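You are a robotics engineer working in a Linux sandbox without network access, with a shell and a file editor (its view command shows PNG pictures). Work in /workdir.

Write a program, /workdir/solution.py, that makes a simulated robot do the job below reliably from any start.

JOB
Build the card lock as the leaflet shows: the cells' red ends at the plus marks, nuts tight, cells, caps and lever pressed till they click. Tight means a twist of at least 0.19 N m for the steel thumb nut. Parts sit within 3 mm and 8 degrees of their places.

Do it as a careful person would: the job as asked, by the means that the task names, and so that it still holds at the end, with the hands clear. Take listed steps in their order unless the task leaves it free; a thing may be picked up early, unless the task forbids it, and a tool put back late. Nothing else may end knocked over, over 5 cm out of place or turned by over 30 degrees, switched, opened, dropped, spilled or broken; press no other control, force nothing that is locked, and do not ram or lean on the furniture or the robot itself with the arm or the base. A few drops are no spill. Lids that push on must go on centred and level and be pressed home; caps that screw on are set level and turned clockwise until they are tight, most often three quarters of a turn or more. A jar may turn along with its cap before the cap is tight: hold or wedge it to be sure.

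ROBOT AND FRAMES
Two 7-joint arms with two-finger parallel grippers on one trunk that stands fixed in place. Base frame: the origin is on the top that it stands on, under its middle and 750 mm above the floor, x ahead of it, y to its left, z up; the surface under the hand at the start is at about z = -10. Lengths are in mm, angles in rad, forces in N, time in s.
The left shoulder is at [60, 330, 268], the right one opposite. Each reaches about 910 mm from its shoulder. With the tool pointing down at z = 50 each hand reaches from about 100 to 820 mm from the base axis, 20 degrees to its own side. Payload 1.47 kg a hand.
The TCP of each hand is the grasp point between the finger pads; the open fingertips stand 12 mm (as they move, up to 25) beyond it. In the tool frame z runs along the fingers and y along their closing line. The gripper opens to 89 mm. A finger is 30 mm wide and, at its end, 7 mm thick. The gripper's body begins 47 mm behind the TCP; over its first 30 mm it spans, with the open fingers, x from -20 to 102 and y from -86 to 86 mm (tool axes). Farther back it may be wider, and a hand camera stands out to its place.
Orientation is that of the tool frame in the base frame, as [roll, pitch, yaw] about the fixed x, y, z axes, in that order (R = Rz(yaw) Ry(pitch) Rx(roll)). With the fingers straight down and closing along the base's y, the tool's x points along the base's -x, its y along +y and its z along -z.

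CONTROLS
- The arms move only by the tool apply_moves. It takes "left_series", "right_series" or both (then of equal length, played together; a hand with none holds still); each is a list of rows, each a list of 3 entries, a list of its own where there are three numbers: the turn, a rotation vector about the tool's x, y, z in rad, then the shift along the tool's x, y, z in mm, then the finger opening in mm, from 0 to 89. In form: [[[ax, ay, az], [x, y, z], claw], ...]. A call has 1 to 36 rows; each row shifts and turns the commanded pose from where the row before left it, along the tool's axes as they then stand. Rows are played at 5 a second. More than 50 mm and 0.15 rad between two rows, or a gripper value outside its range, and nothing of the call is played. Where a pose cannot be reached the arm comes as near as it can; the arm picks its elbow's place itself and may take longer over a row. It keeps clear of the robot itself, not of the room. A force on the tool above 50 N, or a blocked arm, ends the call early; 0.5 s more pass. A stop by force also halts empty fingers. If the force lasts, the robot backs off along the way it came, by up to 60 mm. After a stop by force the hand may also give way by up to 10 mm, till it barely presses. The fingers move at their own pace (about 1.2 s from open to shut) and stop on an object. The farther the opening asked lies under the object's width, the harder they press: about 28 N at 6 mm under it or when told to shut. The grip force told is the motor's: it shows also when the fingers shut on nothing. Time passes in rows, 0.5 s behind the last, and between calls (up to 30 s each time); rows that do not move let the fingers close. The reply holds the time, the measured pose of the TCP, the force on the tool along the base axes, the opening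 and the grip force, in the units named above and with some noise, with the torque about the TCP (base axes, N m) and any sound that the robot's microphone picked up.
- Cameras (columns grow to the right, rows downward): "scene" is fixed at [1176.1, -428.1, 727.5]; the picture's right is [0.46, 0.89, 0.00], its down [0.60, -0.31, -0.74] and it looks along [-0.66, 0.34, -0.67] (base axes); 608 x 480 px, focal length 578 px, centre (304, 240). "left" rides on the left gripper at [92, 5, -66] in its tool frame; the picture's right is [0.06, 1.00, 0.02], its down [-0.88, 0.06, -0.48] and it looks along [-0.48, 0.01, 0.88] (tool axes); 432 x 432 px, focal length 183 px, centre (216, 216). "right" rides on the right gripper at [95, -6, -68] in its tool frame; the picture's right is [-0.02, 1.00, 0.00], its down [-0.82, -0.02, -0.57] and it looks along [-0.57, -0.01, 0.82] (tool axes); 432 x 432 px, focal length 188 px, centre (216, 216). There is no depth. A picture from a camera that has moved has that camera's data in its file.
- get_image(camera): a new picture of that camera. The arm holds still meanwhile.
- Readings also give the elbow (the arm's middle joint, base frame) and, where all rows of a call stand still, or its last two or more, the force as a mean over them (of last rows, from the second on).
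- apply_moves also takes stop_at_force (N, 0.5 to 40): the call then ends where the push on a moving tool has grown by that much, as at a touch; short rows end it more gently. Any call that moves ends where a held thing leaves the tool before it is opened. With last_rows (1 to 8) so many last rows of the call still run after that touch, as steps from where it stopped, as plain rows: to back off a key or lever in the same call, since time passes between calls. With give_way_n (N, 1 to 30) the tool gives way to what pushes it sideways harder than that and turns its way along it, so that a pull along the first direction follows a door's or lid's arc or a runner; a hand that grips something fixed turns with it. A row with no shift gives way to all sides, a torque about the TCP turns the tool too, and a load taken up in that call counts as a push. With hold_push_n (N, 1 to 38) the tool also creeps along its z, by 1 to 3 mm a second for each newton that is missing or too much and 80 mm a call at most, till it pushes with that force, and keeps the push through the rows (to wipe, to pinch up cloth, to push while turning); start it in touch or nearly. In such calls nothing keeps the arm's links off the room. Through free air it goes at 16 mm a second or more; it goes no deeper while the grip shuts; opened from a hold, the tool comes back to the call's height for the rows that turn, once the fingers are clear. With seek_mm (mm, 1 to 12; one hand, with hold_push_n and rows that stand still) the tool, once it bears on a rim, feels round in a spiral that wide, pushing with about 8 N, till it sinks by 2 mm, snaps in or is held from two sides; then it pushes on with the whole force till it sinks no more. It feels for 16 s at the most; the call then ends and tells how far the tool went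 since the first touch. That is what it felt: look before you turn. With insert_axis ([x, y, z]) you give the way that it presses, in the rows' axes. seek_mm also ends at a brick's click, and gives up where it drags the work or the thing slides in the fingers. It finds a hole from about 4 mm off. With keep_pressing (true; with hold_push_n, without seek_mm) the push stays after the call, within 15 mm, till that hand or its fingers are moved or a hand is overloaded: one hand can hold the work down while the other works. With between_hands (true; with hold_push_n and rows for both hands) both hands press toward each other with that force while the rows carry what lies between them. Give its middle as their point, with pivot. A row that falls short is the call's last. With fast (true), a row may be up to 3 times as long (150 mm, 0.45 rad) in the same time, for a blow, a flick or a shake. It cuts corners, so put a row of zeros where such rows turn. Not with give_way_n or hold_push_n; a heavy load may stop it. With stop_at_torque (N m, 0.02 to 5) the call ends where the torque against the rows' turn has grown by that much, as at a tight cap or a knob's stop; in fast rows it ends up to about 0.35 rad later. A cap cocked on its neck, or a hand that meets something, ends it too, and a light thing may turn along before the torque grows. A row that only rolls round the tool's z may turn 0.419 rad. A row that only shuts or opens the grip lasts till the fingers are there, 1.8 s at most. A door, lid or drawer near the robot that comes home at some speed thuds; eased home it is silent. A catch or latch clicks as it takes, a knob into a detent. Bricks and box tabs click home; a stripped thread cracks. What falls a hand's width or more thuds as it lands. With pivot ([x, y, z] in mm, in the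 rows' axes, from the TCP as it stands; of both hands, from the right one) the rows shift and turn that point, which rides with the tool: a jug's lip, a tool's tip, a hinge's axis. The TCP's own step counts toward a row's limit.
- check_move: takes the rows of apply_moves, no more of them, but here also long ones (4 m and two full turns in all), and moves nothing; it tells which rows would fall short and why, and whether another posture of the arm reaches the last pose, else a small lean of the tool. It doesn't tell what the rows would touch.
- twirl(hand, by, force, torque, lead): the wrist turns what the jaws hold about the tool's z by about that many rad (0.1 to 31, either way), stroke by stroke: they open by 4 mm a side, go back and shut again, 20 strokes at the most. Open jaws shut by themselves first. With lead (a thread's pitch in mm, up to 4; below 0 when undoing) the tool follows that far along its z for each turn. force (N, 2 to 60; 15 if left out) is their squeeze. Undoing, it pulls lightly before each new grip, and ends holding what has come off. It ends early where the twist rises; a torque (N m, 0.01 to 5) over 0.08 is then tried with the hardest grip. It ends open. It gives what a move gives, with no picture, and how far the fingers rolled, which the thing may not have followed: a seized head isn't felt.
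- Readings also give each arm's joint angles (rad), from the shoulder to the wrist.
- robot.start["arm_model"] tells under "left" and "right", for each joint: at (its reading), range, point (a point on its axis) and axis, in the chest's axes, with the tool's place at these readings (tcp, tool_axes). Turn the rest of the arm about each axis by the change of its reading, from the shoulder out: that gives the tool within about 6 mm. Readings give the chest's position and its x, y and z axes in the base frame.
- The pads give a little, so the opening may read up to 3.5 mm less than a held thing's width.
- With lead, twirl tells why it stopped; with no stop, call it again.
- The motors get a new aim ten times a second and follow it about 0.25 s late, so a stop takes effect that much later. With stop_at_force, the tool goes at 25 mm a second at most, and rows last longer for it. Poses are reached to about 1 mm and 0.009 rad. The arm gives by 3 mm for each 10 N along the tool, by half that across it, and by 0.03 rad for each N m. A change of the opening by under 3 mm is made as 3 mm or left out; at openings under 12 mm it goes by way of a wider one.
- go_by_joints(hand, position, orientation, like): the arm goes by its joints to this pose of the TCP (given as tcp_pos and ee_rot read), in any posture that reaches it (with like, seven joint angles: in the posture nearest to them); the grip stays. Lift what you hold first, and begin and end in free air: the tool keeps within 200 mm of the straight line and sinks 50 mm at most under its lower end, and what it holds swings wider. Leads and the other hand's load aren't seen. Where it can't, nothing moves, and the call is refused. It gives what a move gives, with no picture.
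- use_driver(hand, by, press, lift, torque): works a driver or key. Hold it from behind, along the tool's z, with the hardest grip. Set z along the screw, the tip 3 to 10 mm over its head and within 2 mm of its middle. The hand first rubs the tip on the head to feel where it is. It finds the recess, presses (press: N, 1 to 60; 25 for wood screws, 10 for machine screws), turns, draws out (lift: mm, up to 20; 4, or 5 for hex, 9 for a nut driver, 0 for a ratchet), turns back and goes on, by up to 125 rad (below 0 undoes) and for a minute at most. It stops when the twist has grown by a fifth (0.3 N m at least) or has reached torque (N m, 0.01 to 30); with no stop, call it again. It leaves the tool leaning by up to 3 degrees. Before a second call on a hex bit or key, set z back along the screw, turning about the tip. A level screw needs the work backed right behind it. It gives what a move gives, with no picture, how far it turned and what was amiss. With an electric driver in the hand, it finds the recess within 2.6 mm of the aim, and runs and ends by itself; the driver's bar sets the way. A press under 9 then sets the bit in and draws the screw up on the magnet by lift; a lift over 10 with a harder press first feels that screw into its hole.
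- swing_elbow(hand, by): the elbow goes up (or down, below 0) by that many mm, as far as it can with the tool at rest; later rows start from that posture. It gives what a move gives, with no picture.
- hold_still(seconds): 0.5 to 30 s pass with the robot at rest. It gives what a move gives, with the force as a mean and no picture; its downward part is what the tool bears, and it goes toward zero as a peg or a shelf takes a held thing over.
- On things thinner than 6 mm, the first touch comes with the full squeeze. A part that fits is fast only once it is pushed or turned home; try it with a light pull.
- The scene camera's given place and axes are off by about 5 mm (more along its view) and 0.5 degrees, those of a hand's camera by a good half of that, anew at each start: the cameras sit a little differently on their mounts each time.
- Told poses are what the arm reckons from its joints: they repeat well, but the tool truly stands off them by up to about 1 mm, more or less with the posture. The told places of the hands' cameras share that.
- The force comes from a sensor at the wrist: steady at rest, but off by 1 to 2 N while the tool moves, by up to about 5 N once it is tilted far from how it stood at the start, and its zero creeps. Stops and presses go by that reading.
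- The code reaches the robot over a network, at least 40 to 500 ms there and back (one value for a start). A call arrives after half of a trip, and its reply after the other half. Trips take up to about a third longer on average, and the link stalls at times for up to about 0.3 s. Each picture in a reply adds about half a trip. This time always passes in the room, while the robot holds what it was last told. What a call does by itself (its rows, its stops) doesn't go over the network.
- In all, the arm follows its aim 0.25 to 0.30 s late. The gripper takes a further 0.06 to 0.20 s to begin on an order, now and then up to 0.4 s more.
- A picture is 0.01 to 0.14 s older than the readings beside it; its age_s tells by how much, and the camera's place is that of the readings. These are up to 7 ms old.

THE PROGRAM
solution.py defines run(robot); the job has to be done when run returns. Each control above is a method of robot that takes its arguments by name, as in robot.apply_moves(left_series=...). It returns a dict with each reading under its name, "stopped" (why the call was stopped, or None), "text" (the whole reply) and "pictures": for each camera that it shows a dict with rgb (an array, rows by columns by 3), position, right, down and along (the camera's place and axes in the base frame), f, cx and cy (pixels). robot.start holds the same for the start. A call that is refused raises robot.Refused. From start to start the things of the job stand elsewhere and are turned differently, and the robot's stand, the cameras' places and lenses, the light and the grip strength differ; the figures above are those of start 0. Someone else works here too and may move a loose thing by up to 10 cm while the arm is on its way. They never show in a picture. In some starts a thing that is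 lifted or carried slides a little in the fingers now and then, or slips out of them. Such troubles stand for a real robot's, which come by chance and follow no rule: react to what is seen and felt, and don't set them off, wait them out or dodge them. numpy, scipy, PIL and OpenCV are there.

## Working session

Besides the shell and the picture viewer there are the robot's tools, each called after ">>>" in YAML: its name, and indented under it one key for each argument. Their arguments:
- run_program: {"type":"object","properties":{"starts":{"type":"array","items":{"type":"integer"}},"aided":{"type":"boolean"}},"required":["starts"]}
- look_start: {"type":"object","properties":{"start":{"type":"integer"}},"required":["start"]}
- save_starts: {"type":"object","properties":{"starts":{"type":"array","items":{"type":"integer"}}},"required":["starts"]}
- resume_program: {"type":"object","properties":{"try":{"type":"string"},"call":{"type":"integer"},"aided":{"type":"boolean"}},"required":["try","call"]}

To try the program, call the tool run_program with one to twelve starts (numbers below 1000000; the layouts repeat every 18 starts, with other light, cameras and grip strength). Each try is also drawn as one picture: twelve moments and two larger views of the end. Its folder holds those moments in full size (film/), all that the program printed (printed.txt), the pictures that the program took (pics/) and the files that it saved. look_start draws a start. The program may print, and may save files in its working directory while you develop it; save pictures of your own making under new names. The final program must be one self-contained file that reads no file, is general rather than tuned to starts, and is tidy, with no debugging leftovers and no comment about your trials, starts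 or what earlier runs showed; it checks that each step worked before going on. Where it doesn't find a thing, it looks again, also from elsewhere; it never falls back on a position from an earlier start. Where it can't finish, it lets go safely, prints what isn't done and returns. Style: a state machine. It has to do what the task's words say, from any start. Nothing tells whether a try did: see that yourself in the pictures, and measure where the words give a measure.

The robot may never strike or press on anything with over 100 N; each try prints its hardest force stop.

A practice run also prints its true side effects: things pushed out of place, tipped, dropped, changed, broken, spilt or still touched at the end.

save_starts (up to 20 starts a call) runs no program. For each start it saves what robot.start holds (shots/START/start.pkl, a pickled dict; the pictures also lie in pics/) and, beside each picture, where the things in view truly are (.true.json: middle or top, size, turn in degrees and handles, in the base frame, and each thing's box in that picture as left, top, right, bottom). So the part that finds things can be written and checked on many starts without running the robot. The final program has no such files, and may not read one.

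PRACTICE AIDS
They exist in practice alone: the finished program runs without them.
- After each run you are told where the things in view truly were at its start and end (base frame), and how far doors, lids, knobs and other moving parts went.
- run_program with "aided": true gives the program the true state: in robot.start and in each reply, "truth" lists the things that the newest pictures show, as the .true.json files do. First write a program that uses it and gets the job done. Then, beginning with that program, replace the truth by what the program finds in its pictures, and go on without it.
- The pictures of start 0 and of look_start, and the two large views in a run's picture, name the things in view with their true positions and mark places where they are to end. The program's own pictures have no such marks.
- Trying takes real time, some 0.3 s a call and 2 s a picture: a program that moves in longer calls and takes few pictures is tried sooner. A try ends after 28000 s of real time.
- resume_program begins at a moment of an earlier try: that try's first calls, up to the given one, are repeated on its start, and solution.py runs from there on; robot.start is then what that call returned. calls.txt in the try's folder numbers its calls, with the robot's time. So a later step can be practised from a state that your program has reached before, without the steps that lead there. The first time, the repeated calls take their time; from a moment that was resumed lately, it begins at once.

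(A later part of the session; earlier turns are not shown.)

```bash
cd /workdir && cat src/c_kit.py src/d_sight.py
```

```text
# ---------------------------------------------------------------------------
# The kit, at its nominal size
#
# The chassis' frame has its origin under the middle of the wooden base, x toward the lever's
# end and z up. Each part's frame is parallel to it once the part is built in.
# ---------------------------------------------------------------------------

SIGNS = (-1, 1)
BEDS = [(x, y) for x in (-96, -40) for y in (-13.5, 13.5)]
STUDS = (-131, 131)
LENS_X, READER_X, MOTOR_X, SPINDLE_X = -20, 20, 63, 100
TABLE_TOP, PLATE_TOP, BED_TOP, COVER_TOP = -12, 33, 35, 60


def chassis_solids():
    solids = [box((0, 0, 15), (318.5, 88.7, 30), "wood"), box((0, 0, 31.5), (281, 49.5, 3), "steel")]
    for x, y in BEDS:
        solids += [box((x, y, 33.9), (49.7, 8, 1.8), "black"), box((x + 9, y, 34.8), (8.4, 8, 0), "red")]
        solids += [box((x + 18 * a, y + 9.1 * b, 37.4), (6, 2.8, 8.8), "black") for a in SIGNS for b in SIGNS]
        solids += [box((x + 26.7 * a, y, 38.9), (1.4, 9.8, 11.8), "brass") for a in SIGNS]
    for a in SIGNS:
        solids += [rod((READER_X + 21 * a, -14 * a, 33), Z, 4.3, 4.5, "brass"),
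                   rod((READER_X + 21 * a, -14 * a, 37.3), Z, 4.5, 1.9, "brass"),
                   rod((READER_X + 21 * a, 14 * a, 33), Z, 4.3, 4, "brass")]
        for x, inner in ((MOTOR_X, 17.5), (SPINDLE_X, 37.4)):
            solids += [box((x + a * (inner + 1.7) / 2, 0, 35.9), (1.7, 40.8, 5.8), "steel"),
                       box((x, 19.55 * a, 35.9), (inner + 3.4, 1.7, 5.8), "steel")]
    for x in STUDS:
        solids += [rod((x, 0, 33), Z, 23.5, 4.8, "steel"), rod((x, 0, 56.5), Z, 20.5, 2.9, "steel")]
    return solids


def board_solids():
    """The green board that the chassis is fixed on, with its wooden holders."""
    return [box((0, -45.3, -6), (700, 330, 12), "green"), box((300, 65, 7), (21.2, 21.2, 14), "wood"),
            box((310, -135, 13.5), (12.2, 27.6, 27), "wood"), rod((210, -135, 0), Z, 14, 5.2, "wood"),
            rod((-225, -145, 0), Z, 4, 11, "wood"),
            *[box((x, y + 9.8 * a, 1), (24, 4, 2), "wood") for x in (-300, -215) for y in (15, 75) for a in SIGNS]]


def rings(level, *paints):
    """Concentric prints on a level face, given from the outside in as (radius, paint)."""
    return [disc((0, 0, level), radius, paint) for radius, paint in paints]


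SOLIDS = {
    "board": board_solids(),
    "chassis": chassis_solids(),
    "cell": [rod((-24.1, 0, 0), X, 34.7, 7.3, "blue"), rod((10.6, 0, 0), X, 13.5, 7.3, "red")],
    "circuit": [box((0, 0, 0.75), (54, 42, 1.5), "green"), box((0, 0, 8.75), (23.2, 23.2, 14.5), "black"),
                *rings(16, (10.6, "brass"), (6.8, "black")),
                *[disc((21 * a, -14 * a, 1.5), 2.7, "") for a in SIGNS],
                *[box((20 * a, y * a, 2.4), (8, 4, 1.8), "black") for a in SIGNS for y in (0.5, 7.5, 14.5)]],
    "motor": [box((0, 0, 8), (15.9, 35.7, 16), "orange"), rod((0, -11.25, 16), Y, 22.5, 5.3, "steel")],
    "cassette": [box((0, 0, 8), (35.7, 35.7, 16), "brass"),
                 *rings(16, (16.06, ""), (11.86, "brass"), (9.42, ""), (7.47, "brass"), (4.3, "black"))],
    "spindle": [box((0, 0, 26), (7.8, 7.8, 52), "steel")],
    "cover": [box((0, 0, 15), (289.4, 58, 30), "bronze"),
              *[disc((x, 0, 30), radius, "black") for x, radius in
                ((STUDS[0], 3.7), (STUDS[1], 3.7), (LENS_X, 4.3), (READER_X, 12.07), (SPINDLE_X, 7.1))]],
    "nut": [rod(ORIGIN, Z, 6, 7, "steel"), rod((0, 0, 6), Z, 9, 12.9, "steel"),
            *rings(0, (3.25, "black")), *rings(15, (3.25, "black"))],
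    "cap": [rod(ORIGIN, Z, 3.5, 11.3, "black"), rod((0, 0, 3.5), Z, 8.25, 19.9, "black"),
            rod((0, 0, 11.75), Z, 2.25, 19.9, "black", 18),
            *rings(14, (13.15, "steel"), (11.5, "black"), (9.15, "steel"), (7.5, "black"),
                   (5.13, "steel"), (3.47, "black"))],
    "lens": [rod(ORIGIN, Z, 3.3, 3.7, "lime"), rod((0, 0, 3.3), Z, 8.1, 8, "lime"),
             rod((0, 0, 11.4), Z, 2.6, 8, "lime", 6.1)],
    "lever": [rod(ORIGIN, Z, 45.6, 12, "steel"), rod((0, 0, 35.6), -Y, 107, 9, "steel"), *rings(0, (6, "black"))],
}


# How each thing may lie, the likeliest first: its turn from upright, and after how much of a
# further turn about the vertical it looks the same.
WHOLE, HALF, QUARTER = 2 * np.pi, np.pi, np.pi / 2
RESTS = {
    "chassis": [(ORIGIN, WHOLE)],
    "cell": [(ORIGIN, WHOLE)],
    "circuit": [(ORIGIN, HALF), (HALF * X, HALF)],
    "motor": [(ORIGIN, HALF), (QUARTER * Y, WHOLE)],
    "cassette": [(ORIGIN, QUARTER), (QUARTER * X, WHOLE), (HALF * X, QUARTER)],
    "spindle": [(ORIGIN, QUARTER), (QUARTER * X, HALF)],
    "cover": [(ORIGIN, WHOLE)],
    "nut": [(ORIGIN, 0), (HALF * X, 0), (0.75 * X, WHOLE), (QUARTER * X, WHOLE)],
    "cap": [(ORIGIN, 0), (HALF * X, 0)],
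    "lens": [(ORIGIN, 0), (HALF * X, 0), (0.65 * X, WHOLE), (QUARTER * X, WHOLE)],
    "lever": [(QUARTER * Y, WHOLE), (-QUARTER * Y, WHOLE), (ORIGIN, WHOLE), (HALF * Y, WHOLE)],
}


# How many turns about its own z leave a part as it was.
TWINS = {"cell": 1, "circuit": 2, "motor": 2, "cassette": 4, "spindle": 4, "cover": 1, "nut": 16, "cap": 16,
         "lens": 16, "lever": 1}

# Where a part may be pinched: the middle and size of the box between the pads' contacts, and the closing axis.
PINCHES = {
    "cell": [((0, 0, 0), (30, 14.6, 0), Y)],
    "circuit": [((0, 0, 10), (23.2, 23.2, 12), axis) for axis in (X, Y)],
    "motor": [((0, 0, 10), (15.9, 35.7, 12), axis) for axis in (X, Y)],
    "cassette": [((0, 0, 10), (35.7, 35.7, 12), Y)],
    "spindle": [((0, 0, 40), (7.8, 7.8, 24), Y)],
    "cover": [((0, 0, 18), (40, 58, 24), Y)],
    "nut": [((0, 0, 10.5), (0, 25.8, 9), Y)],
    "cap": [((0, 0, 7.6), (0, 39.8, 8.2), Y)],
    "lens": [((0, 0, 7.4), (0, 16, 8.1), Y)],
    "lever": [((0, 0, 30), (24, 0, 30), X), ((0, 0, 11), (0, 24, 22), Y),
              ((0, -32, 35.6), (18, 30, 0), X), ((0, -32, 35.6), (0, 30, 18), Z)],
}


@dataclass(eq=False)
class Step:
    """A part and its seat, which may be in a host part. The hand may let go so far short of the seat."""
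    kind: str
    seat: tuple
    fastening: str = None
    host: str = None
    short: float = 0


LEAFLET = [*[Step("cell", (x - 0.7, y, 42.2), "click", short=6) for x, y in BEDS],
           Step("circuit", (READER_X, 0, 37.3)),
           Step("motor", (MOTOR_X, 0, PLATE_TOP)),
           Step("cassette", (SPINDLE_X, 0, PLATE_TOP)),
           Step("spindle", (SPINDLE_X, 0, 35), host="cassette"),
           Step("cover", (0, 0, 30)),
           *[Step("nut", (x, 0, COVER_TOP), "thread") for x in STUDS],
           Step("cap", (READER_X, 0, 56.5), "click", host="cover"),
           Step("lens", (LENS_X, 0, 56.7), "click", host="cover"),
           Step("lever", (SPINDLE_X, 0, COVER_TOP), "click", host="spindle", short=12)]


# ---------------------------------------------------------------------------
# Pictures, and how shapes are fitted to them
# ---------------------------------------------------------------------------

def fingertip(opening):
    """How far the fingertips stand beyond the TCP: the fingers swing on 55 mm links."""
    return np.sqrt(55.0 ** 2 - (opening / 2 - 9.0) ** 2) - 29.9


def hand_boxes(opening):
    """The hand as boxes in the tool's frame, each by its lowest and its highest corner."""
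    finger = np.array([[(-15, 0, -13), (15, 7, 0)], [(-15.5, 0, -45), (15.5, 12.5, -13)],
                       [(-16, 2, -57), (16, 26, -45)], [(-16, 4, -90), (16, 44, -57)]])
    finger += (0, opening / 2, fingertip(opening))
    body = [[(-26, -56, -90), (33, 56, -44)], [(-39, -55, -190), (39, 55, -90)], [(-58, -22, -116), (-30, 22, -78)],
            [(33, -15, -125), (75, 15, -80)], [(72, -23, -100), (115, 23, -58)]]
    return np.vstack([finger, np.sort(finger * (1, -1, 1), axis=1), body])


def corners(low, high):
    return np.array(list(itertools.product(*zip(low, high))))


def told_pose(picture):
    pose = frame(picture["right"], picture["down"], picture["along"], picture["position"])
    return shift(pose[:3, 3]) @ turn(rotvec(pose))


def slack(shifts, turns, axes=np.eye(3)):
    """The covariance of a pose that may be off by so much along and about the given axes."""
    both = np.kron(np.eye(2), axes[:3, :3])
    return both @ np.diag(np.r_[np.broadcast_to(shifts, 3), np.broadcast_to(turns, 3)] ** 2) @ both.T


def sample(image, pixels, method=cv2.INTER_LINEAR):
    """An image's values at a table of pixel positions."""
    if not pixels.size:
        return np.zeros(pixels.shape[:2] + image.shape[2:], image.dtype)
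    return cv2.remap(image, pixels.astype(np.float32), None, method, borderMode=cv2.BORDER_REPLICATE)


def grain(image):
    """For each pixel, the doubled direction of the edge there, scaled from 0 to 1 by its strength."""
    levels = np.log(image + 20)
    levels -= 0.8 * blurred(levels, 2.5)
    dx, dy = (cv2.Scharr(levels, -1, *order, scale=1 / 32) for order in ((1, 0), (0, 1)))
    tensor = np.dstack([(dy * dy - dx * dx).sum(2), -2 * (dx * dy).sum(2), (dx * dx + dy * dy).sum(2)])
    floor = 0.4 * blurred(tensor[..., 2], 1.5) + 3 * np.median(tensor[::3, ::3, 2]) + 0.015 ** 2
    return tensor[..., :2] / (tensor[..., 2] + floor)[..., None]


def doubled(runs):
    x, y = runs[..., 0], runs[..., 1]
    return (np.stack([x * x - y * y, 2 * x * y], -1) / (x * x + y * y + 1e-9)[..., None]).astype(np.float32)


def blurred(image, sigma):
    return cv2.GaussianBlur(image, (0, 0), sigma) if sigma else image


def colour_cast(image):
    """The logarithmic tint of the picture's grey things."""
    pixels = image[::3, ::3].reshape(-1, 3)
    tints = np.log(pixels[(pixels.min(1) > 50) & (pixels.max(1) < 250)])
    tints -= tints.mean(1, keepdims=True)
    cast = np.zeros(3)
    for reach in (0.15, 0.1, 0.06, 0.04, 0.04):
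        cast = np.median(np.vstack([cast, tints[length(tints - cast) < reach]]), axis=0)
    return cast


HUES = {"red": (-25, 14), "orange": (14, 30), "wood": (24, 41), "bronze": (26, 43), "brass": (28, 54),
        "lime": (110, 142), "green": (132, 165), "blue": (195, 225)}


def likeness(image, paint):
    """For each pixel of a picture without a cast, from 0 to 1, how much it looks like a paint."""
    levels = np.log(image + 100).astype(np.float32)
    chroma = levels.max(2) - levels.min(2)
    if paint == "black":
        light = levels.mean(2)
        return ramp(light - cv2.blur(light, (41, 41)), -0.02, -0.15)
    if paint == "steel":
        return ramp(chroma, 0.22, 0.1) * ramp(levels @ np.float32([-0.55, 1, -0.45]), 0.07, 0.03)
    low, high = HUES[paint]
    hue = cv2.cvtColor(levels, cv2.COLOR_RGB2HSV)[..., 0]
    beyond = np.abs((hue - (low + high) / 2 + 180) % 360 - 180) - (high - low) / 2
    return ramp(beyond, 10, 0) * ramp(chroma, 0.11, 0.2)


class Camera:
    """A hand's camera. It truly sits at its told pose times fix."""

    def __init__(self, picture, tool):
        self.mount = inverse(tool) @ told_pose(picture)
        self.fix = np.eye(4)
        self.casts = []


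class View:
    """A picture of a hand's camera."""

    def __init__(self, picture, camera, opening):
        self.camera, self.opening = camera, opening
        self.told = told_pose(picture)
        self.tool = self.told @ inverse(camera.mount)
        self.focal = picture["f"]
        self.centre = np.array([picture["cx"], picture["cy"]]) - 0.5
        self.image = blurred(np.asarray(picture["rgb"], np.float32), 0.6)
        self.layers = {}
        camera.casts.append(colour_cast(self.image))
        self.align()

    def layer(self, name, blur=0):
        """The picture's grain, its colour without the cast, or its likeness to a paint."""
        if (name, blur) not in self.layers:
            if blur:
                layer = blurred(self.layer(name), blur)
            elif name == "grain":
                layer = grain(self.image)
            elif name == "colour":
                layer = self.image / np.exp(np.median(self.camera.casts, axis=0)).astype(np.float32)
            else:
                layer = likeness(self.layer("colour"), name)
            self.layers[name, blur] = layer
        return self.layers[name, blur]

    def align(self):
        """Takes over the camera's fix, and masks the hand."""
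        self.pose = self.told @ self.camera.fix
        self.eye, self.inward = self.pose[:3, 3], inverse(self.pose)
        clear = np.zeros(self.image.shape[:2], np.uint8)
        clear[2:-2, 2:-2] = 1
        for low, high in hand_boxes(self.opening)[:9]:
            self.blot(clear, place(self.tool, corners(low, high)))
        self.clear = clear

    def move(self, change):
        self.told, self.tool = change @ self.told, change @ self.tool
        self.align()

    def blot(self, mask, points):
        """Clears the pixels of a convex body, and of a rim about it, from a mask."""
        points = points[place(self.inward, points)[:, 2] > 10]
        if len(points):
            outline = cv2.convexHull(np.round(self.project(points)).astype(np.int32))
            cv2.fillConvexPoly(mask, outline, 0)
            cv2.polylines(mask, [outline], True, 0, 3)

    def mask(self, screens):
        """The pixels that show neither the hand nor any of the screens."""
        mask = self.clear.copy()
        for shape, pose in screens:
            self.blot(mask, place(pose, shape.edges))
        return mask

    def project(self, points):
        local = place(self.inward, points)
        return np.clip(local[..., :2] / np.maximum(local[..., 2:], 1) * self.focal + self.centre, -9e3, 9e3)

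    def shows(self, points, screens=()):
        """For each point, whether it is in the picture, behind neither the hand nor a screen."""
        shows = sample(self.clear, self.project(points)[None], cv2.INTER_NEAREST)[0] > 0
        for shape, pose in screens:
            inward = inverse(pose)
            local, eye = place(inward, points), place(inward, self.eye)
            doubtful = shows & shape.may_hide(local, eye)
            if doubtful.any():
                shows[doubtful] = ~shape.hides(local[doubtful], eye, 0.3)
        return shows

    def outline(self, shape, pose, screens=(), most=9999):
        """The shape's edge points that show, their pixels, and the edges' runs in the picture and in the shape."""
        points, tangents = shape.outline(place(inverse(pose), self.eye), most)
        points, ahead = place(pose, points), place(pose, points + tangents)
        shows = self.shows(points, screens)
        pixels = self.project(points[shows])
        return points[shows], pixels, self.project(ahead[shows]) - pixels, tangents[shows]

    def match(self, shape, pose, reach, screens=()):
        """Pairs the shape's outline with the picture's edges, up to about reach pixels off.

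        Gives the points, how their pixels move across the edge as they move, how far the edges
        lie off, and a weight for each.
        """
        points, pixels, runs, _ = self.outline(shape, pose, screens)
        if not len(points):
            return points, points, np.zeros(0), np.zeros(0)
        normals = unit(runs[:, ::-1] * (1, -1))
        steps = np.arange(-int(4 * reach + 3), int(4 * reach + 3) + 1) / 2
        profiles = sample(self.image, pixels[:, None] + steps[:, None] * normals[:, None], cv2.INTER_CUBIC)
        slopes = length(profiles[:, 2:] - profiles[:, :-2]) / (profiles.mean((1, 2))[:, None] + 20)
        peaks = (slopes[:, 1:-1] > slopes[:, 2:]) & (slopes[:, 1:-1] >= slopes[:, :-2])
        best = (peaks * slopes[:, 1:-1] * np.exp(-0.5 * (steps[2:-2] / reach) ** 2)).argmax(1)
        rows = np.arange(len(best))
        before, peak, after = (slopes[rows, best + n] * peaks[rows, best] for n in range(3))
        offsets = steps[best + 2] + 0.25 * (before - after) / np.minimum(before - 2 * peak + after, -1e-6)
        weights = peak ** 2 / (peak ** 2 + 0.1 ** 2) / (1 + (offsets / (0.6 * reach)) ** 2) ** 2
        return points, self.rates(points, normals), offsets, weights * np.minimum(length(runs), 2)

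    def match_pieces(self, shape, pose, reach):
        """Like match, but from farther off: it slides whole pieces of the outline over the picture."""
        points, pixels, runs, _ = self.outline(shape, pose)
        normals = unit(runs[:, ::-1] * (1, -1))
        offsets, weights = np.zeros(len(points)), np.zeros(len(points))
        pieces = np.round(place(inverse(pose), points)[:, 0] / 110)
        slides = lattice(reach, 1)
        for piece in (pieces == n for n in np.unique(pieces)):
            found = sample(self.layer("grain"), pixels[piece] + slides[:, None])
            scores = (found * doubled(runs[piece])).sum(2).mean(1)
            offsets[piece] = normals[piece] @ slides[scores.argmax()]
            weights[piece] = 0.1 * max(0.0, scores.max()) * (piece.sum() > 150)
        return points, self.rates(points, normals), offsets, weights

    def rates(self, points, normals):
        """How fast each point's pixel moves along a direction in the picture as the point moves."""
        local = place(self.inward, points)
        rates = np.c_[normals, -(normals * local[:, :2]).sum(1) / local[:, 2]] * self.focal / local[:, 2:]
        return rates @ self.pose[:3, :3].T


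def balanced(tangents):
    """Weights for edge points that give the rarer directions more say."""
    groups = np.abs(tangents).argmax(1)
    weights = (np.bincount(groups, minlength=3)[groups] + 0.03 * len(groups)) ** -0.6
    return weights / weights.sum()


@dataclass
class Rating:
    """How well a shape's edges and paints agree with pictures, each up to 1, and how much of it shows."""
    edges: float
    paints: float
    share: float

    @property
    def merit(self):
        return (self.edges + 0.3 * np.minimum(self.paints - 0.7, 0.1 * (self.paints - 0.7))) * min(self.share, 1.1) ** 0.4


def rate(shape, pose, views, screens=(), twists=np.zeros((1, 6)), blur=0):
    """The rating of a pose, or one that holds a value for each of its twists."""
    middle = place(pose, shape.middle)
    turns = Rotation.from_rotvec(twists[:, 3:]).as_matrix()
    sums = np.zeros((len(shape.paints) + 1, len(twists)))
    counts = np.zeros(len(sums))
    for view in views:
        points, _, runs, tangents = view.outline(shape, pose, screens, RATED_POINTS)
        skin = place(pose, shape.skin)
        shows = view.shows(skin, screens) & ~shape.hides(shape.skin, place(inverse(pose), view.eye))
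        arms = (np.vstack([points, skin[shows]]) - middle).T.astype(np.float32)
        local = ((view.inward[:3, :3] @ turns).astype(np.float32) @ arms
                 + place(view.inward, middle + twists[:, :3]).astype(np.float32)[..., None])
        pixels = (local[:, :2] / np.maximum(local[:, 2:], 1)).transpose(0, 2, 1) * view.focal + view.centre
        if len(points):
            found = sample(view.layer("grain", blur), pixels[:, :len(points)])
            sums[0] += np.tensordot(found, doubled(runs) * balanced(tangents)[:, None] * len(points))
            counts[0] += len(points)
        for n, paint in enumerate(shape.paints):
            patch = pixels[:, len(points):][:, shape.patches[shows] == n]
            sums[n + 1] += sample(view.layer(paint, blur / 2), patch).sum(1)
            counts[n + 1] += patch.shape[1]
    says = np.minimum(counts[1:], 40) * np.where(np.arange(len(shape.paints)), 1, 2)
    paints = says @ (sums[1:] / (counts[1:, None] + 2)) / max(says.sum(), 1)
    return Rating(np.squeeze(sums[0] / (counts[0] + 10))[()], np.squeeze(paints)[()],
                  counts[0] / shape.usual / max(len(views), 1))


def anneal(shape, pose, views, doubt, screens=()):
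    """The pose of the best merit that a narrowing random search finds about a pose."""
    dice = np.random.default_rng(0)
    for n, blur in enumerate((2, 2, 1, 1, 0) if np.trace(doubt) > 9 else (1, 1, 0, 0)):
        twists = dice.multivariate_normal(np.zeros(6), doubt, 160) * 0.65 ** n * np.linspace(0, 1, 160)[:, None] ** 0.3
        best = np.argsort(rate(shape, pose, views, screens, twists, blur).merit)[-3:]
        pose = nudge(pose, np.average(twists[best], axis=0, weights=(1, 2, 4)), place(pose, shape.middle))
    return pose


def nudge(pose, twist, about):
    return shift(twist[:3]) @ swing(pose, twist[3:6], about)


def fit(shape, guess, views, doubt, reaches=(2, 1.5, 1, 1, 0.8), screens=()):
    """The pose near a guess, whose covariance is the doubt, at which the shape's edges fit the views."""
    middle = place(guess, shape.middle)
    wobble = slack(0.2, 0.001) * (len(views) > 1)
    stiffness = np.linalg.inv(doubt)
    twist = np.zeros(6)
    for reach in reaches:
        normal, pull = stiffness.copy(), -stiffness @ twist
        for view in views:
            points, rates, offsets, weights = view.match(shape, nudge(guess, twist, middle), reach, screens)
            rates = np.c_[rates, np.cross(points - middle - twist[:3], rates)]
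            own = (rates.T * weights) @ rates
            trust = np.linalg.inv(np.eye(6) + own @ wobble)
            normal += trust @ own
            pull += trust @ (rates.T * weights) @ offsets
        twist += 1.2 * np.linalg.solve(normal, pull)
    return nudge(guess, twist, middle)


def calibrate(pose, scale, views):
    """Fits the chassis' level pose, the kit's scale and the cameras' fixes to views of the chassis."""
    cameras = list(dict.fromkeys(view.camera for view in views))
    wobble = slack(0.3, 0.001)
    for reach in (12, 6, 3, 1.5, 1, 1, 0.8, 0.8):
        shape = Shape(SOLIDS["chassis"], scale)
        normal = np.diag(np.r_[10, 10, 10, 0.1, 0.02, [3, 3, 3, 0.01, 0.01, 0.01] * len(cameras)] ** -2.0)
        pull = np.zeros(len(normal))
        for view in views:
            points, rates, offsets, weights = (view.match_pieces if reach > 2 else view.match)(shape, pose, reach)
            arms = points - pose[:3, 3]
            own = -np.c_[rates @ view.pose[:3, :3], np.cross(points - view.eye, rates) @ view.pose[:3, :3]]
            table = np.column_stack([rates, np.cross(arms, rates)[:, 2], (arms * rates).sum(1),
                                     *[own * (camera is view.camera) for camera in cameras], offsets])
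            shared = (own.T * weights) @ table
            sums = (table.T * weights) @ table - shared.T @ np.linalg.solve(
                (own.T * weights) @ own + np.linalg.inv(wobble), shared)
            normal += sums[:-1, :-1]
            pull += sums[:-1, -1]
        step = 1.1 * np.linalg.solve(normal, pull)
        pose, scale = shift(step[:3]) @ swing(pose, step[3] * Z), scale * (1 + step[4])
        for camera, twist in zip(cameras, step[5:].reshape(-1, 6)):
            camera.fix = camera.fix @ shift(twist[:3]) @ turn(twist[3:])
        for view in views:
            view.align()
    return pose, scale
```

```bash
cd /workdir && cat src/e_arm.py src/f_bench.py
```

```text
# ---------------------------------------------------------------------------
# The arms
# ---------------------------------------------------------------------------

WIDE_OPEN = 89.0
MOST_ROWS = 36
DOWNWARD = turn(np.pi * Y)


class Setback(Exception):
    """A step did not come off."""


class Rig:
    """The robot and its newest readings."""

    def __init__(self, robot):
        self.robot = robot
        self.reply = robot.start
        self.arms = [Arm(self, side) for side in ("left", "right")]

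    def call(self, control, **arguments):
        self.reply = getattr(self.robot, control)(**arguments)
        return self.reply

    def other(self, arm):
        return self.arms[1 - self.arms.index(arm)]


class Chain:
    """An arm's joints. The upper arm is never rolled, which keeps the elbow on top."""

    def __init__(self, start, side):
        model = start["arm_model"][side]
        chest = frame(*start["chest axes"], start["chest position"])
        self.rest, self.limits = np.array(model["at"]), np.array(model["range"])
        self.points = place(chest, model["point"])
        self.axes = unit(np.array(model["axis"]) @ chest[:3, :3].T)
        tool = chest @ frame(*model["tool_axes"], model["tcp"])
        self.tool = shift(tool[:3, 3]) @ turn(rotvec(tool))
        self.shoulder = self.points[0]

    def forward(self, angles):
        """The tool's pose, and a point and the axis of each joint."""
        pose, points, axes = np.eye(4), [], []
        for point, axis, angle in zip(self.points, self.axes, angles - self.rest):
            points.append(pose[:3, :3] @ point + pose[:3, 3])
            axes.append(pose[:3, :3] @ axis)
            step = turn(axis * angle)
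            step[:3, 3] = point - step[:3, :3] @ point
            pose = pose @ step
        return pose @ self.tool, np.array(points), np.array(axes)

    def solve(self, goal, margin=0.06):
        """The joint angles that reach a pose, or None."""
        wrist = place(goal @ inverse(self.tool), self.points[6]) - self.shoulder
        angles = np.array([np.arctan2(wrist[1], wrist[0]) * self.axes[0, 2], 0, 0, 2, 0, 1.2, 0])
        tool, _, axes = self.forward(angles)
        angles[6] = rotvec(goal @ inverse(tool)) @ axes[6]
        for _ in range(30):
            tool, points, axes = self.forward(angles)
            error = np.r_[(goal[:3, 3] - tool[:3, 3]) / 300, rotvec(goal @ inverse(tool))]
            if np.abs(error).max() < 3e-4:
                angles[6] = (angles[6] + np.pi) % (2 * np.pi) - np.pi
                inside = (angles > self.limits[:, 0] + margin) & (angles < self.limits[:, 1] - margin)
                return angles if inside.all() else None
            rates = np.c_[np.cross(axes, tool[:3, 3] - points) / 300, axes].T
            rates[:, 2] = 0
            step = rates.T @ np.linalg.solve(rates @ rates.T + 1e-4 * np.eye(6), error)
            angles = angles + step * min(1, 0.5 / np.abs(step).max())
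        return None


class Arm:
    """One arm with its gripper and camera.

    Its aim is the pose last commanded; its hold is the pose of its load in the tool's frame.
    """

    def __init__(self, rig, side):
        self.rig, self.side = rig, side
        self.chain = Chain(rig.robot.start, side)
        self.aim = self.pose
        self.opening = min(WIDE_OPEN, max(0.0, self.width))
        self.camera = Camera(rig.robot.start["pictures"][side], self.pose)
        self.parked = False
        self.load = self.hold = None

    def reading(self, name):
        return np.array(self.rig.reply[f"{self.side}_{name}"], float)

    @property
    def pose(self):
        return shift(self.reading("tcp_pos")) @ turn(Rotation.from_euler("xyz", self.reading("ee_rot")).as_rotvec())

    @property
    def width(self):
        return float(self.reading("grip_width"))

    def look(self):
        picture = self.rig.robot.get_image(camera=self.side)["pictures"][self.side]
        return View(picture, self.camera, self.width)

    def rows(self, goal, step=30.0, twist=0.12):
        """The rows that lead straight from the aim to a pose."""
        change = inverse(self.aim) @ goal
        whole = rotvec(change)
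        count = int(max(length(change[:3, 3]) / step, length(whole) / twist) - 1e-6) + 1
        return [[(whole / count).tolist(), (change[:3, 3] @ turn(whole * n / count)[:3, :3] / count).tolist(),
                 self.opening] for n in range(count)]

    def play(self, rows, **options):
        """Plays rows; tells whether they ran to their end."""
        for first in range(0, len(rows), MOST_ROWS):
            series = {f"{self.side}_series": rows[first:first + MOST_ROWS]}
            if self.rig.call("apply_moves", **series, **options)["stopped"]:
                return False
        return True

    def still(self, count):
        return [[[0, 0, 0], [0, 0, 0], self.opening]] * count

    def glide(self, goal, step=30.0, **options):
        """Goes straight to a pose; tells whether it got there unhindered."""
        arrived = self.play(self.rows(goal, step), **options)
        self.aim = goal if arrived else self.pose
        return arrived

    def shift_to(self, goal, step=30.0):
        """Goes straight to a pose through free air."""
        if not np.allclose(goal, self.aim, atol=1e-3) and not self.glide(goal, step):
            raise Setback(f"the {self.side} hand was stopped: {self.rig.reply['stopped']}")

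    def reaches(self, goal):
        series = {f"{self.side}_series": self.rows(goal)}
        return "fall short" not in self.rig.robot.check_move(**series)["text"]

    def grip(self, opening):
        opening = float(np.clip(opening, 0, WIDE_OPEN))
        if abs(opening - self.opening) > 1:
            self.opening = opening
            self.play(self.still(1))

    def jump(self, goal, angles):
        """Goes to a pose by the joints; tells whether there was a way."""
        orientation = Rotation.from_matrix(goal[:3, :3]).as_euler("xyz")
        try:
            reply = self.rig.call("go_by_joints", hand=self.side, position=goal[:3, 3].tolist(),
                                  orientation=orientation.tolist(), like=angles.tolist())
        except self.rig.robot.Refused:
            return False
        self.aim = self.pose if reply["stopped"] else goal
        if reply["stopped"]:
            raise Setback(f"the {self.side} hand was stopped: {reply['stopped']}")
        return True


# ---------------------------------------------------------------------------
# What lies where
# ---------------------------------------------------------------------------

NEAREST_X = 70


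class Relief:
    """A map of how high things stand, with a cell for each square millimetre."""
    CORNER, SIZE = np.array([-200, -900]), np.array([1400, 1800])

    def __init__(self, floor, parts=()):
        self.heights = np.full(self.SIZE, floor, np.float32)
        self.widened = {}
        for part in parts:
            window, heights = footprint(part.shape, part.pose.tobytes())
            self.heights[window] = np.maximum(self.heights[window], heights)

    @classmethod
    def cells(cls, points):
        return np.clip(np.round(points[..., :2]).astype(int) - cls.CORNER, 0, cls.SIZE - 1)

    def under(self, points, margin=0):
        """The greatest height within a margin of each point."""
        if margin not in self.widened:
            kernel = cv2.getStructuringElement(cv2.MORPH_ELLIPSE if margin < 5 else cv2.MORPH_RECT, (2 * margin + 1,) * 2)
            self.widened[margin] = cv2.dilate(self.heights, kernel)
        cells = self.cells(points)
        return self.widened[margin][cells[..., 0], cells[..., 1]]

    def headroom(self, points, margin):
        return (points[:, 2] - self.under(points, margin)).min()


@functools.lru_cache
def footprint(shape, pose_bytes):
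    """The window of a relief that a thing covers, and its heights there."""
    pose = np.frombuffer(pose_bytes).reshape(4, 4)
    extent = place(pose, corners(shape.low, shape.high))
    low, high = (Relief.cells(end) for end in (extent.min(0), extent.max(0)))
    window = np.s_[low[0]:high[0] + 1, low[1]:high[1] + 1]
    inward, top, depth = inverse(pose), extent[:, 2].max() + 1, np.ptp(extent[:, 2]) + 2
    heights = []
    for line in np.mgrid[window].transpose(1, 2, 0) + Relief.CORNER:
        starts = np.c_[line, np.full(len(line), top)]
        shares = shape.meets(place(inward, starts), place(inward, starts - depth * Z))
        heights.append(np.where(shares < 1, top - depth * shares, -np.inf))
    return window, np.float32(heights)


def nearest_views(views, point, screens, most):
    showing = [view for view in views if view.shows(point[None], screens)[0]]
    return sorted(showing, key=lambda view: length(view.eye - point))[:most]


class Plan:
    """What the views show at each height over a square of ground, as seen from above."""
    STOREY = 5.0

    def __init__(self, views, middle, reach, ground, screens, cell=1.5):
        self.views, self.cell = views, cell
        line = np.arange(-reach, reach, cell)
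        cells = np.dstack(np.meshgrid(middle[0] + line, middle[1] + line))
        heights = ground.under(cells)
        self.points = np.dstack([cells, blurred(heights, 8 / cell)]).astype(np.float32)
        self.on_board = heights > ground.heights.min()
        rise, run = np.gradient(self.points[..., 2], cell)
        self.border = doubled(np.dstack([-rise, run])) * ramp(np.hypot(rise, run), 0.05, 0.2)[..., None]
        self.masks = [view.mask(screens) for view in views]
        self.storeys = {}
        self.layers = {}

    def storey(self, number):
        """The colours, the grain and the upright edges at one height, mostly from the nearest views."""
        if number not in self.storeys:
            points = self.points + np.float32(number * self.STOREY * Z)
            sums = np.zeros(points.shape[:2] + (7,), np.float32)
            for view, mask in zip(self.views, self.masks):
                rays = np.float32(view.eye) - points
                weights = (200 * rays[..., 2] / np.einsum("ijk,ijk->ij", rays, rays)) ** 3
                x, y, wide, high = cv2.boundingRect((weights > 0.012).astype(np.uint8))
                if wide:
                    window = np.s_[y:y + high, x:x + wide]
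                    pixels = view.project(points[window])
                    image = sample(view.layer("colour"), pixels)
                    lines, border = grain(image), self.border[window]
                    lines -= np.maximum((lines * border).sum(2, keepdims=True), 0) * border
                    upright = (lines * doubled(rays[window][..., :2])).sum(2)
                    found = np.dstack([image, lines, upright, np.ones_like(upright)])
                    sums[window] += (weights[window] * sample(mask, pixels, cv2.INTER_NEAREST))[..., None] * found
            sums[points[..., 0] < NEAREST_X] = 0
            self.storeys[number] = sums / (sums[..., 6:] + np.float32([1e-6] * 3 + [0.02] * 4))
        return self.storeys[number]

    def layer(self, name, height, stride):
        """One measure at one height. Steel tells nothing off the board, where the table is as grey."""
        key = name, round(height / self.STOREY), stride
        if key not in self.layers:
            storey = self.storey(key[1])
            if name in ("cos", "sin", "upright"):
                layer = storey[..., 3 + ("cos", "sin", "upright").index(name)]
            else:
                layer = likeness(storey[..., :3], name) * storey[..., 6] * (self.on_board | (name != "steel"))
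            self.layers[key] = blurred(layer, 0.4 * stride + 0.2)[::stride, ::stride].copy()
        return self.layers[key]

    def merits(self, shape, attitude, stride):
        """A map of the merit of a thing that lies on the ground in some attitude."""
        above = place(inverse(attitude), 1e4 * Z)
        points, tangents = shape.outline(above, 200)
        terms = []
        for point, run, weight in zip(place(attitude, points), tangents @ attitude[:3, :3].T, balanced(tangents)):
            if abs(run[2]) > 0.8:
                terms.append(("upright", point, weight))
            else:
                terms += zip(("cos", "sin"), (point, point), weight * doubled(run[None, :2])[0])
        shows = ~shape.hides(shape.skin, above)
        for n, paint in enumerate(shape.paints):
            patch = thinned(shape.skin[shows & (shape.patches == n)], 24)
            terms += [(paint, point, 0.3 / len(shape.paints) / len(patch)) for point in place(attitude, patch)]
        size, rim = len(self.points[::stride]), int(shape.radius / self.cell / stride) + 2
        total = np.zeros((size + 2 * rim,) * 2, np.float32)
        for name, point, weight in terms:
            x, y = rim - np.round(point[:2] / self.cell / stride).astype(int)
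            total[y:y + size, x:x + size] += np.float32(weight) * self.layer(name, point[2], stride)
        return total[rim:-rim, rim:-rim]

    def sightings(self, shape, rest):
        """Rough poses of a thing in one of its rests that differ from each other, the likeliest first."""
        tip, period = rest
        stride = round((4.5 if shape.radius > 50 else 3 if period else 1.5) / self.cell)
        peaks = []
        for yaw in fan(int(period * np.clip(shape.radius / 5, 2.5, 16)) + 1, period):
            attitude = turn(yaw * Z) @ turn(tip) @ shift(-shape.middle)
            attitude[2, 3] -= place(attitude, shape.edges)[:, 2].min()
            merits = self.merits(shape, attitude, stride)
            rows, columns = np.nonzero((merits == cv2.dilate(merits, np.ones((9, 9)))) & (merits > 0.03))
            for n in np.argsort(merits[rows, columns])[-12:]:
                peaks.append((merits[rows[n], columns[n]], self.points[stride * rows[n], stride * columns[n]], attitude))
        taken = []
        for _, spot, attitude in sorted(peaks, key=lambda peak: -peak[0]):
            if all(length(spot - other) > shape.radius or (period > 4 and np.vdot(attitude[:3, :3], lie[:3, :3]) < 1)
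                   for other, lie in taken):
                taken.append((spot, attitude))
                yield shift(spot) @ attitude


@dataclass(eq=False)
class Part:
    kind: str
    shape: Shape
    pose: np.ndarray
    rating: Rating = None

    @property
    def middle(self):
        return place(self.pose, self.shape.middle)


class Bench:
    """The board, the lock as far as it is built, and the loose parts found so far."""

    def __init__(self, pose, scale, columns):
        self.pose, self.scale = pose, scale
        self.shapes = {kind: Shape(solids, scale) for kind, solids in SOLIDS.items()}
        self.lock = Part("chassis", self.shapes["chassis"], pose)
        self.lock_solids = list(SOLIDS["chassis"])
        self.offsets = {None: np.eye(4)}
        self.parts = []
        table = pose[2, 3] + TABLE_TOP * scale
        board, *self.fixtures = [Part("board", Shape([solid], scale), pose) for solid in SOLIDS["board"]]
        self.ground = Relief(table, [board])
        for x, y in columns:
            foot = box(2 * Z, (156, 156, 4), "black") if y else rod(ORIGIN, Z, 50, 58, "steel")
            self.fixtures += [Part("column", Shape([solid]), shift(x, y, table))
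                              for solid in (foot, rod(ORIGIN, Z, 300, 52, "steel"))]
        self.fixtures.append(Part("leaflet", Shape([box((0, 170, -2), (600, 340, 4), "steel")], scale),
                                  pose @ shift(0, 152 * scale, TABLE_TOP) @ turn(0.94 * X)))

    def things(self, but=None):
        return [part for part in (*self.fixtures, self.lock, *self.parts) if part is not but]

    def screens(self, but=None):
        """The shapes and poses of all that is bulky enough to hide something."""
        return [(part.shape, part.pose) for part in self.things(but) if part.kind != "board" or part.shape.high[2] > 5]

    def relief(self, but=None):
        return Relief(self.ground.heights, self.things(but))

    def vacant(self, shape, pose):
        """Whether a thing at this pose would be clear of all that is known."""
        points = place(pose, thinned(shape.hull, 200))
        return all((other.gap(place(inverse(where), points)) < 1).mean() < 0.2 for other, where in self.screens())

    def bedded(self, shape, pose):
        """A level pose, tilted as the thing would lie across the board's edge."""
        points = place(pose, thinned(shape.hull, 200))
        middle = points.mean(0)
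        ground = self.ground.under(points)
        if not 0.1 < np.mean(ground > self.pose[2, 3] - 5) < 0.65:
            return shift((np.median(ground) - points[:, 2].min()) * Z) @ pose
        slope = np.linalg.lstsq(points[:, :2] - middle[:2], ground - ground.mean(), rcond=None)[0]
        pose = swing(pose, arc(Z, unit(np.r_[-slope, 1])), middle)
        return shift(-self.ground.headroom(place(pose, shape.hull), 0) * Z) @ pose

    @staticmethod
    def leeway(shape, pose, relief):
        """How far a rough pose may be off: on even ground a thing lies flat."""
        under = thinned(place(pose, shape.hull), 300)[:, None, :2] + lattice(4, 4)
        tilt = min(0.25, 7 / shape.radius)
        if np.ptp(relief.under(under)) < 1:
            return slack((1.5, 1.5, 0.4), (0.012, 0.012, tilt / 2))
        return slack(2.5, (tilt, tilt, tilt / 2))

    def plan(self, views, middle=None, reach=480):
        middle = place(self.pose, -70 * Y) if middle is None else middle
        return Plan(views, middle, reach, self.ground, self.screens())

    def search(self, kind, plan, most=7):
        """The places where a plan's views show something like a thing, the likeliest first."""
        shape, screens, relief = self.shapes[kind], self.screens(), self.relief()
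        rough = []
        for n, rest in enumerate(RESTS[kind]):
            poses = (self.bedded(shape, pose) for pose in plan.sightings(shape, rest))
            rough += itertools.islice((pose for pose in poses if self.vacant(shape, pose)), most - 3 * (n > 0))
        found = []
        for pose in rough:
            views = nearest_views(plan.views, place(pose, shape.middle) + 6 * Z, screens, 4)
            doubt = self.leeway(shape, pose, relief)
            pose = fit(shape, anneal(shape, pose, views, doubt, screens), views, doubt / 4, (1.2, 1, 0.8), screens)
            if self.vacant(shape, pose):
                found.append(Part(kind, shape, pose, rate(shape, pose, views, screens)))
        return sorted(found, key=lambda part: -part.rating.merit)

    def track(self, views):
        """Follows the lock, which lies loose on the board; tells whether the views show it."""
        lock, screens = self.lock, self.screens(but=self.lock)
        pose = lock.pose
        for spread in (0, 3, 8, 8):
            doubt = slack((spread + 1, spread + 1, 0.01), (1e-5, 1e-5, 0.005 * (spread + 1)))
            pose = anneal(lock.shape, pose, views, doubt, screens) if spread else pose
            pose = fit(lock.shape, pose, views, doubt, screens=screens)
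            rating = rate(lock.shape, pose, views, screens)
            log("track", spread, (inverse(lock.pose) @ pose)[:3, 3], rotvec(inverse(lock.pose) @ pose)[2] * 57.3, rating)
            if rating.edges > 0.3:
                lock.pose = pose
                return True
        return False

    def anchor(self, view):
        """Shifts a view so that the lock shows just where it is known to be."""
        lock = self.lock
        seen = fit(lock.shape, lock.pose, [view], slack(0.4, 0.001), screens=self.screens(but=lock))
        view.move(lock.pose @ inverse(seen))

    def seat(self, step):
        spot = np.multiply(step.seat, self.scale)
        return self.lock.pose @ shift(*place(self.offsets[step.host], spot + 15 * Z)[:2], spot[2])

    def build_in(self, part, step):
        """From now on the part counts as a piece of the lock."""
        pose = inverse(self.lock.pose) @ part.pose
        self.offsets[part.kind] = swing(pose, -rotvec(pose)[2] * pose[:3, 2]) @ shift(np.multiply(step.seat, -self.scale))
        self.lock_solids = [solid for solid in self.lock_solids
                            if part.shape.gap(place(inverse(pose), solid.edges * self.scale)).max() > 1]
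        pose[:3, 3] /= self.scale
        self.lock_solids += [solid.moved(pose) for solid in SOLIDS[part.kind]]
        self.lock.shape = Shape(self.lock_solids, self.scale)
        self.parts.remove(part)

    def free_spots(self, part):
        """Points on the board, each with the room that is free about it."""
        free = np.abs(self.relief(but=part).heights - self.pose[2, 3]) < 1
        room = Relief(cv2.distanceTransform(free.astype(np.uint8), cv2.DIST_L2, 3))
        grid = lattice(380, 15)
        spots = place(self.pose, np.c_[grid, np.zeros(len(grid))])
        return spots, room.under(spots)
```

```bash
cd /workdir && cat src/g_pilot.py
```

```text
# ---------------------------------------------------------------------------
# Ways among the things
# ---------------------------------------------------------------------------

BERTH = 20
ATTITUDES = [turn(yaw * Z) @ DOWNWARD @ turn(lean) for yaw in fan(12) for lean in np.c_[lattice(0.6, 0.3), np.zeros(21)]]


def surface(low, high, step):
    lines = [np.linspace(a, b, int((b - a) / step) + 2) for a, b in zip(low, high)]
    points = np.stack(np.meshgrid(*lines), -1).reshape(-1, 3)
    return points[((points == low) | (points == high)).any(1)]


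@functools.lru_cache
def hand_points(opening):
    """Points on the fingers' ends, and on the rest of the hand."""
    boxes = hand_boxes(opening)
    ends = boxes[:, 1, 2] > -20 + fingertip(opening)
    return (np.vstack([surface(*corner, 3.5) for corner in boxes[ends]]),
            np.vstack([surface(*corner, 11) for corner in boxes[~ends]]))


def clearance(relief, tool, opening, margin=1):
    """How far the hand could sink before it touches anything."""
    fingers, rest = hand_points(round(opening))
    return min(relief.headroom(place(tool, fingers), margin), relief.headroom(place(tool, rest), 8) - 5)


def tilt(tool):
    return np.arccos(np.clip(-tool[2, 2], -1, 1))


def raised(pose, level):
    return shift(max(0.0, level - pose[2, 3]) * Z) @ pose


def bearing(azimuth, slant):
    return np.array([np.cos(azimuth) * np.sin(slant), np.sin(azimuth) * np.sin(slant), np.cos(slant)])


class Pilot:
    """Takes the hands from place to place, one at a time, while the other waits aside."""

    def __init__(self, rig, bench):
        self.rig, self.bench = rig, bench

    def nearest_arms(self, point):
        return sorted(self.rig.arms, key=lambda arm: length(arm.chain.shoulder - point) + 100 * arm.parked)

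    def may_reach(self, arm, tool):
        """Whether the wrist would be neither too far off nor too near a shoulder."""
        wrist = place(tool, -247 * Z)
        return (length(wrist - arm.chain.shoulder) < 730
                and all(length((wrist - each.chain.shoulder)[:2]) > 195 for each in self.rig.arms))

    def posture(self, arm, tool):
        return arm.chain.solve(tool) if self.may_reach(arm, tool) else None

    def travel(self, arm, goal):
        """Goes up as far as is needed, across by the joints, and down; tells whether there was a way."""
        if arm.parked:
            self.park(self.rig.other(arm))
        relief = self.bench.relief(but=arm.load)
        body = np.vstack(hand_points(round(arm.width)))[::2]
        if arm.load:
            body = np.vstack([body, place(arm.hold, thinned(arm.load.shape.hull, 400))])
        for level in np.arange(min(arm.aim[2, 3], goal[2, 3]), 400, 20):
            start, end = raised(arm.aim, level), raised(goal, level)
            if min(relief.headroom(place(tool, body), BERTH) for tool in (start, end)) < 12:
                continue
            first, last = arm.chain.solve(start, 0), self.posture(arm, end)
            if last is None:
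                continue
            first = arm.reading("joint angles") if first is None else first
            way = np.linspace(first, last, int(np.abs(last - first).max() / 0.05) + 2)
            if all(relief.headroom(place(arm.chain.forward(angles)[0], body), BERTH) > 10 for angles in way):
                arm.shift_to(start)
                if not arm.jump(end, last):
                    return False
                arm.parked = False
                arm.shift_to(goal)
                return True
        return False

    def park(self, arm):
        if not arm.parked:
            side = np.sign(arm.chain.shoulder[1])
            rest = shift(arm.chain.shoulder + (230, side * 210, 50)) @ turn((np.pi + 0.7 * side) * Z) @ DOWNWARD
            if not self.travel(arm, rest):
                raise Setback(f"the {arm.side} hand finds no way aside")
            arm.parked = True

    def watch(self, arms, target, direction, distance):
        """A view of a point from a direction, or None if no hand gets there."""
        relief = self.bench.relief()
        body = np.vstack(hand_points(WIDE_OPEN))
        for farther, arm in itertools.product((0, 30, 70), arms):
            eye, mount = target + (distance + farther) * direction, arm.camera.mount
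            options = []
            for attitude in ATTITUDES:
                tool = shift(eye) @ attitude @ shift(-mount[:3, 3])
                seen = place(inverse(tool @ mount), target)
                off_centre = length(seen[:2] / max(seen[2], 1) + (0, 0.25))
                if off_centre < 0.6 and relief.headroom(place(tool, body), BERTH) > 14:
                    options.append((off_centre + tilt(tool) + 0.4 * length(rotvec(inverse(arm.aim) @ tool)), tool))
            options = (tool for _, tool in sorted(options, key=lambda option: option[0]))
            for tool in itertools.islice((tool for tool in options if self.posture(arm, tool) is not None), 3):
                if self.travel(arm, tool):
                    arm.grip(WIDE_OPEN)
                    return arm.look()
        return None

    def circle(self, arms, target, distance, screens=(), count=3):
        """Views of a point from several sides."""
        heading = np.arctan2(arms[0].aim[1, 0], arms[0].aim[0, 0])
        views = []
        for azimuth, slant in ((1.7, 0.5), (-1.7, 0.5), (0, 0.6), (3.1, 0.4), (0.9, 0.6), (-0.9, 0.6), (0, 0)):
            direction = bearing(heading + azimuth, slant)
            ray = np.array([target + 8 * Z, target + distance * direction])
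            rays = [(shape, place(inverse(pose), ray)) for shape, pose in screens]
            if len(views) < count and not any(shape.hides(ray[:1], ray[1])[0] for shape, ray in rays):
                views += filter(None, [self.watch(arms, target, direction, distance)])
        return views


# ---------------------------------------------------------------------------
# Grasps
# ---------------------------------------------------------------------------

MOST_TILT = 1.1
DEPTHS = np.arange(-6, 8.1, 0.5)


@dataclass
class Grasp:
    """A way to take a part: the twin of its pose that is meant, the tool's pose in that, and where it is to go."""
    cost: float
    arm: Arm
    twin: np.ndarray
    tool: np.ndarray
    width: float
    opening: float
    release: float
    goal: np.ndarray


def twins(kind):
    return [turn(yaw * Z) for yaw in fan(TWINS[kind])]


@functools.lru_cache
def pinches(kind, shape):
    """Each way to pinch a part: the jaws' frame, the width, and for each depth of the fingertips
    the cost of how little they hold."""
    ways = []
    for (middle, size, axis), sign, pitch in itertools.product(PINCHES[kind], SIGNS[TWINS[kind] > 1:], fan(40)):
        middle, size = np.multiply(middle, shape.scale), np.multiply(size, shape.scale)
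        along = place(turn(pitch * axis), across(axis)[0])
        jaws = frame(np.cross(sign * axis, along), sign * axis, along, middle)
        hull, contacts = (place(inverse(jaws), each) for each in (shape.hull, middle + surface(-size / 2, size / 2, 2)))
        proud = hull[np.abs(hull[:, 1]) > size @ axis / 2 + 1]
        for aside in (0, 5, -5, 9, -9):
            bites, fouls = (np.minimum(15 - np.abs(each[:, :1] - aside), DEPTHS - each[:, 2:]).max(0, initial=-9)
                            for each in (contacts, proud))
            costs = np.where((bites > 2.4) & (fouls < -1.5), 3 / np.clip(bites, 1, 14) + abs(aside) / 15, np.inf)
            if costs.min() < np.inf:
                ways += [(jaws @ shift(aside * X) @ turn(roll * X), size @ axis, costs + 3 * abs(roll))
                         for roll in (0, 0.2, -0.2)]
    return ways


class GraspPlanner:
    """Finds grasps with which a hand can take a part and also bring it to one of some poses."""

    def __init__(self, pilot, part):
        self.pilot, self.part = pilot, part
        self.relief = pilot.bench.relief(but=part)

    def deepest(self, jaws, width, opening, margin):
        """The greatest depth of the fingertips at which the hand is clear, open or shut."""
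        def blocked(depth):
            tool = jaws @ shift((depth - fingertip(width)) * Z)
            return min(clearance(self.relief, tool, gap, margin) for gap in (width + 2 * margin, opening)) < 1

        count = bisect.bisect(DEPTHS, False, key=blocked)
        return DEPTHS[count - 1] if count and not any(map(blocked, (-15, -30))) else -np.inf

    def strain(self, arm, jaws):
        """The cost of the posture that an arm needs there and on its way out."""
        cost = 0.0
        for tool in (jaws @ shift(-20 * Z), jaws @ shift(-60 * Z), shift(60 * Z) @ jaws @ shift(-20 * Z)):
            angles = self.pilot.posture(arm, tool)
            if angles is None:
                return np.inf
            cost = max(cost, 0.2 * (angles[3] - 1.8) ** 2 + ramp(abs(angles[6]), 2.6, 3) + ramp(angles[3], 2.6, 2.9))
        return cost

    def options(self, frames, width, openings):
        """For each arm and depth, the cheapest of the jaws' frames, as (cost, number, opening)."""
        best = {arm: [(np.inf, 0, 0)] * len(DEPTHS) for arm in self.pilot.rig.arms}
        for number, jaws in enumerate(frames):
            tool = jaws @ shift(-20 * Z)
            if (tilt(tool) > MOST_TILT or not any(self.pilot.may_reach(arm, tool) for arm in best)
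                    or self.relief.headroom(place(tool, hand_points(round(width))[1]), BERTH) < -90):
                continue
            limits = [(self.deepest(jaws, width, width + gap, margin), width + gap, cost) for gap, margin, cost in openings]
            for arm in best if max(limits)[0] > -np.inf else ():
                strain = self.strain(arm, jaws) + 2 * tilt(jaws)
                for limit, opening, cost in limits:
                    best[arm] = [min(old, (strain + cost, number, opening)) if depth <= limit else old
                                 for depth, old in zip(DEPTHS, best[arm])]
        return best

    def grasps(self, start, goals, short):
        """The grasps, the cheapest first."""
        part = self.part
        starts = [start @ twin for twin in twins(part.kind)]
        ends = [shift(short * Z) @ goal for goal in goals]
        ways = []
        for jaws, width, bites in pinches(part.kind, part.shape):
            tilts = [min(tilt(pose @ jaws) for pose in poses) for poses in (starts, ends)]
            if max(tilts) < MOST_TILT:
                ways.append((2 * tilts[0] + 3 * tilts[1] + bites.min(), jaws, bites, width))
        found = []
        for least, jaws, bites, width in sorted(ways, key=lambda way: way[0]):
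            if len(found) > 3 and least > min(grasp.cost for grasp in found):
                break
            picks = self.options([pose @ jaws for pose in starts], width, ((18, 3, 0), (10, 2, 0.3), (6, 1, 0.9)))
            if all(min(costs)[0] == np.inf for costs in picks.values()):
                continue
            puts = self.options([pose @ jaws for pose in ends], width, ((10, 1, 0), (4, 1, 0.1)))
            for arm in picks:
                costs = [bite + pick[0] + 1.5 * put[0] for bite, pick, put in zip(bites, picks[arm], puts[arm])]
                n = np.argmin(costs)
                if costs[n] < np.inf:
                    tool = jaws @ shift((DEPTHS[n] - fingertip(width)) * Z)
                    (_, twin, opening), (_, goal, release) = picks[arm][n], puts[arm][n]
                    found.append(Grasp(costs[n], arm, twins(part.kind)[twin], tool, width, opening, release, goals[goal]))
        return sorted(found, key=lambda grasp: grasp.cost)
```

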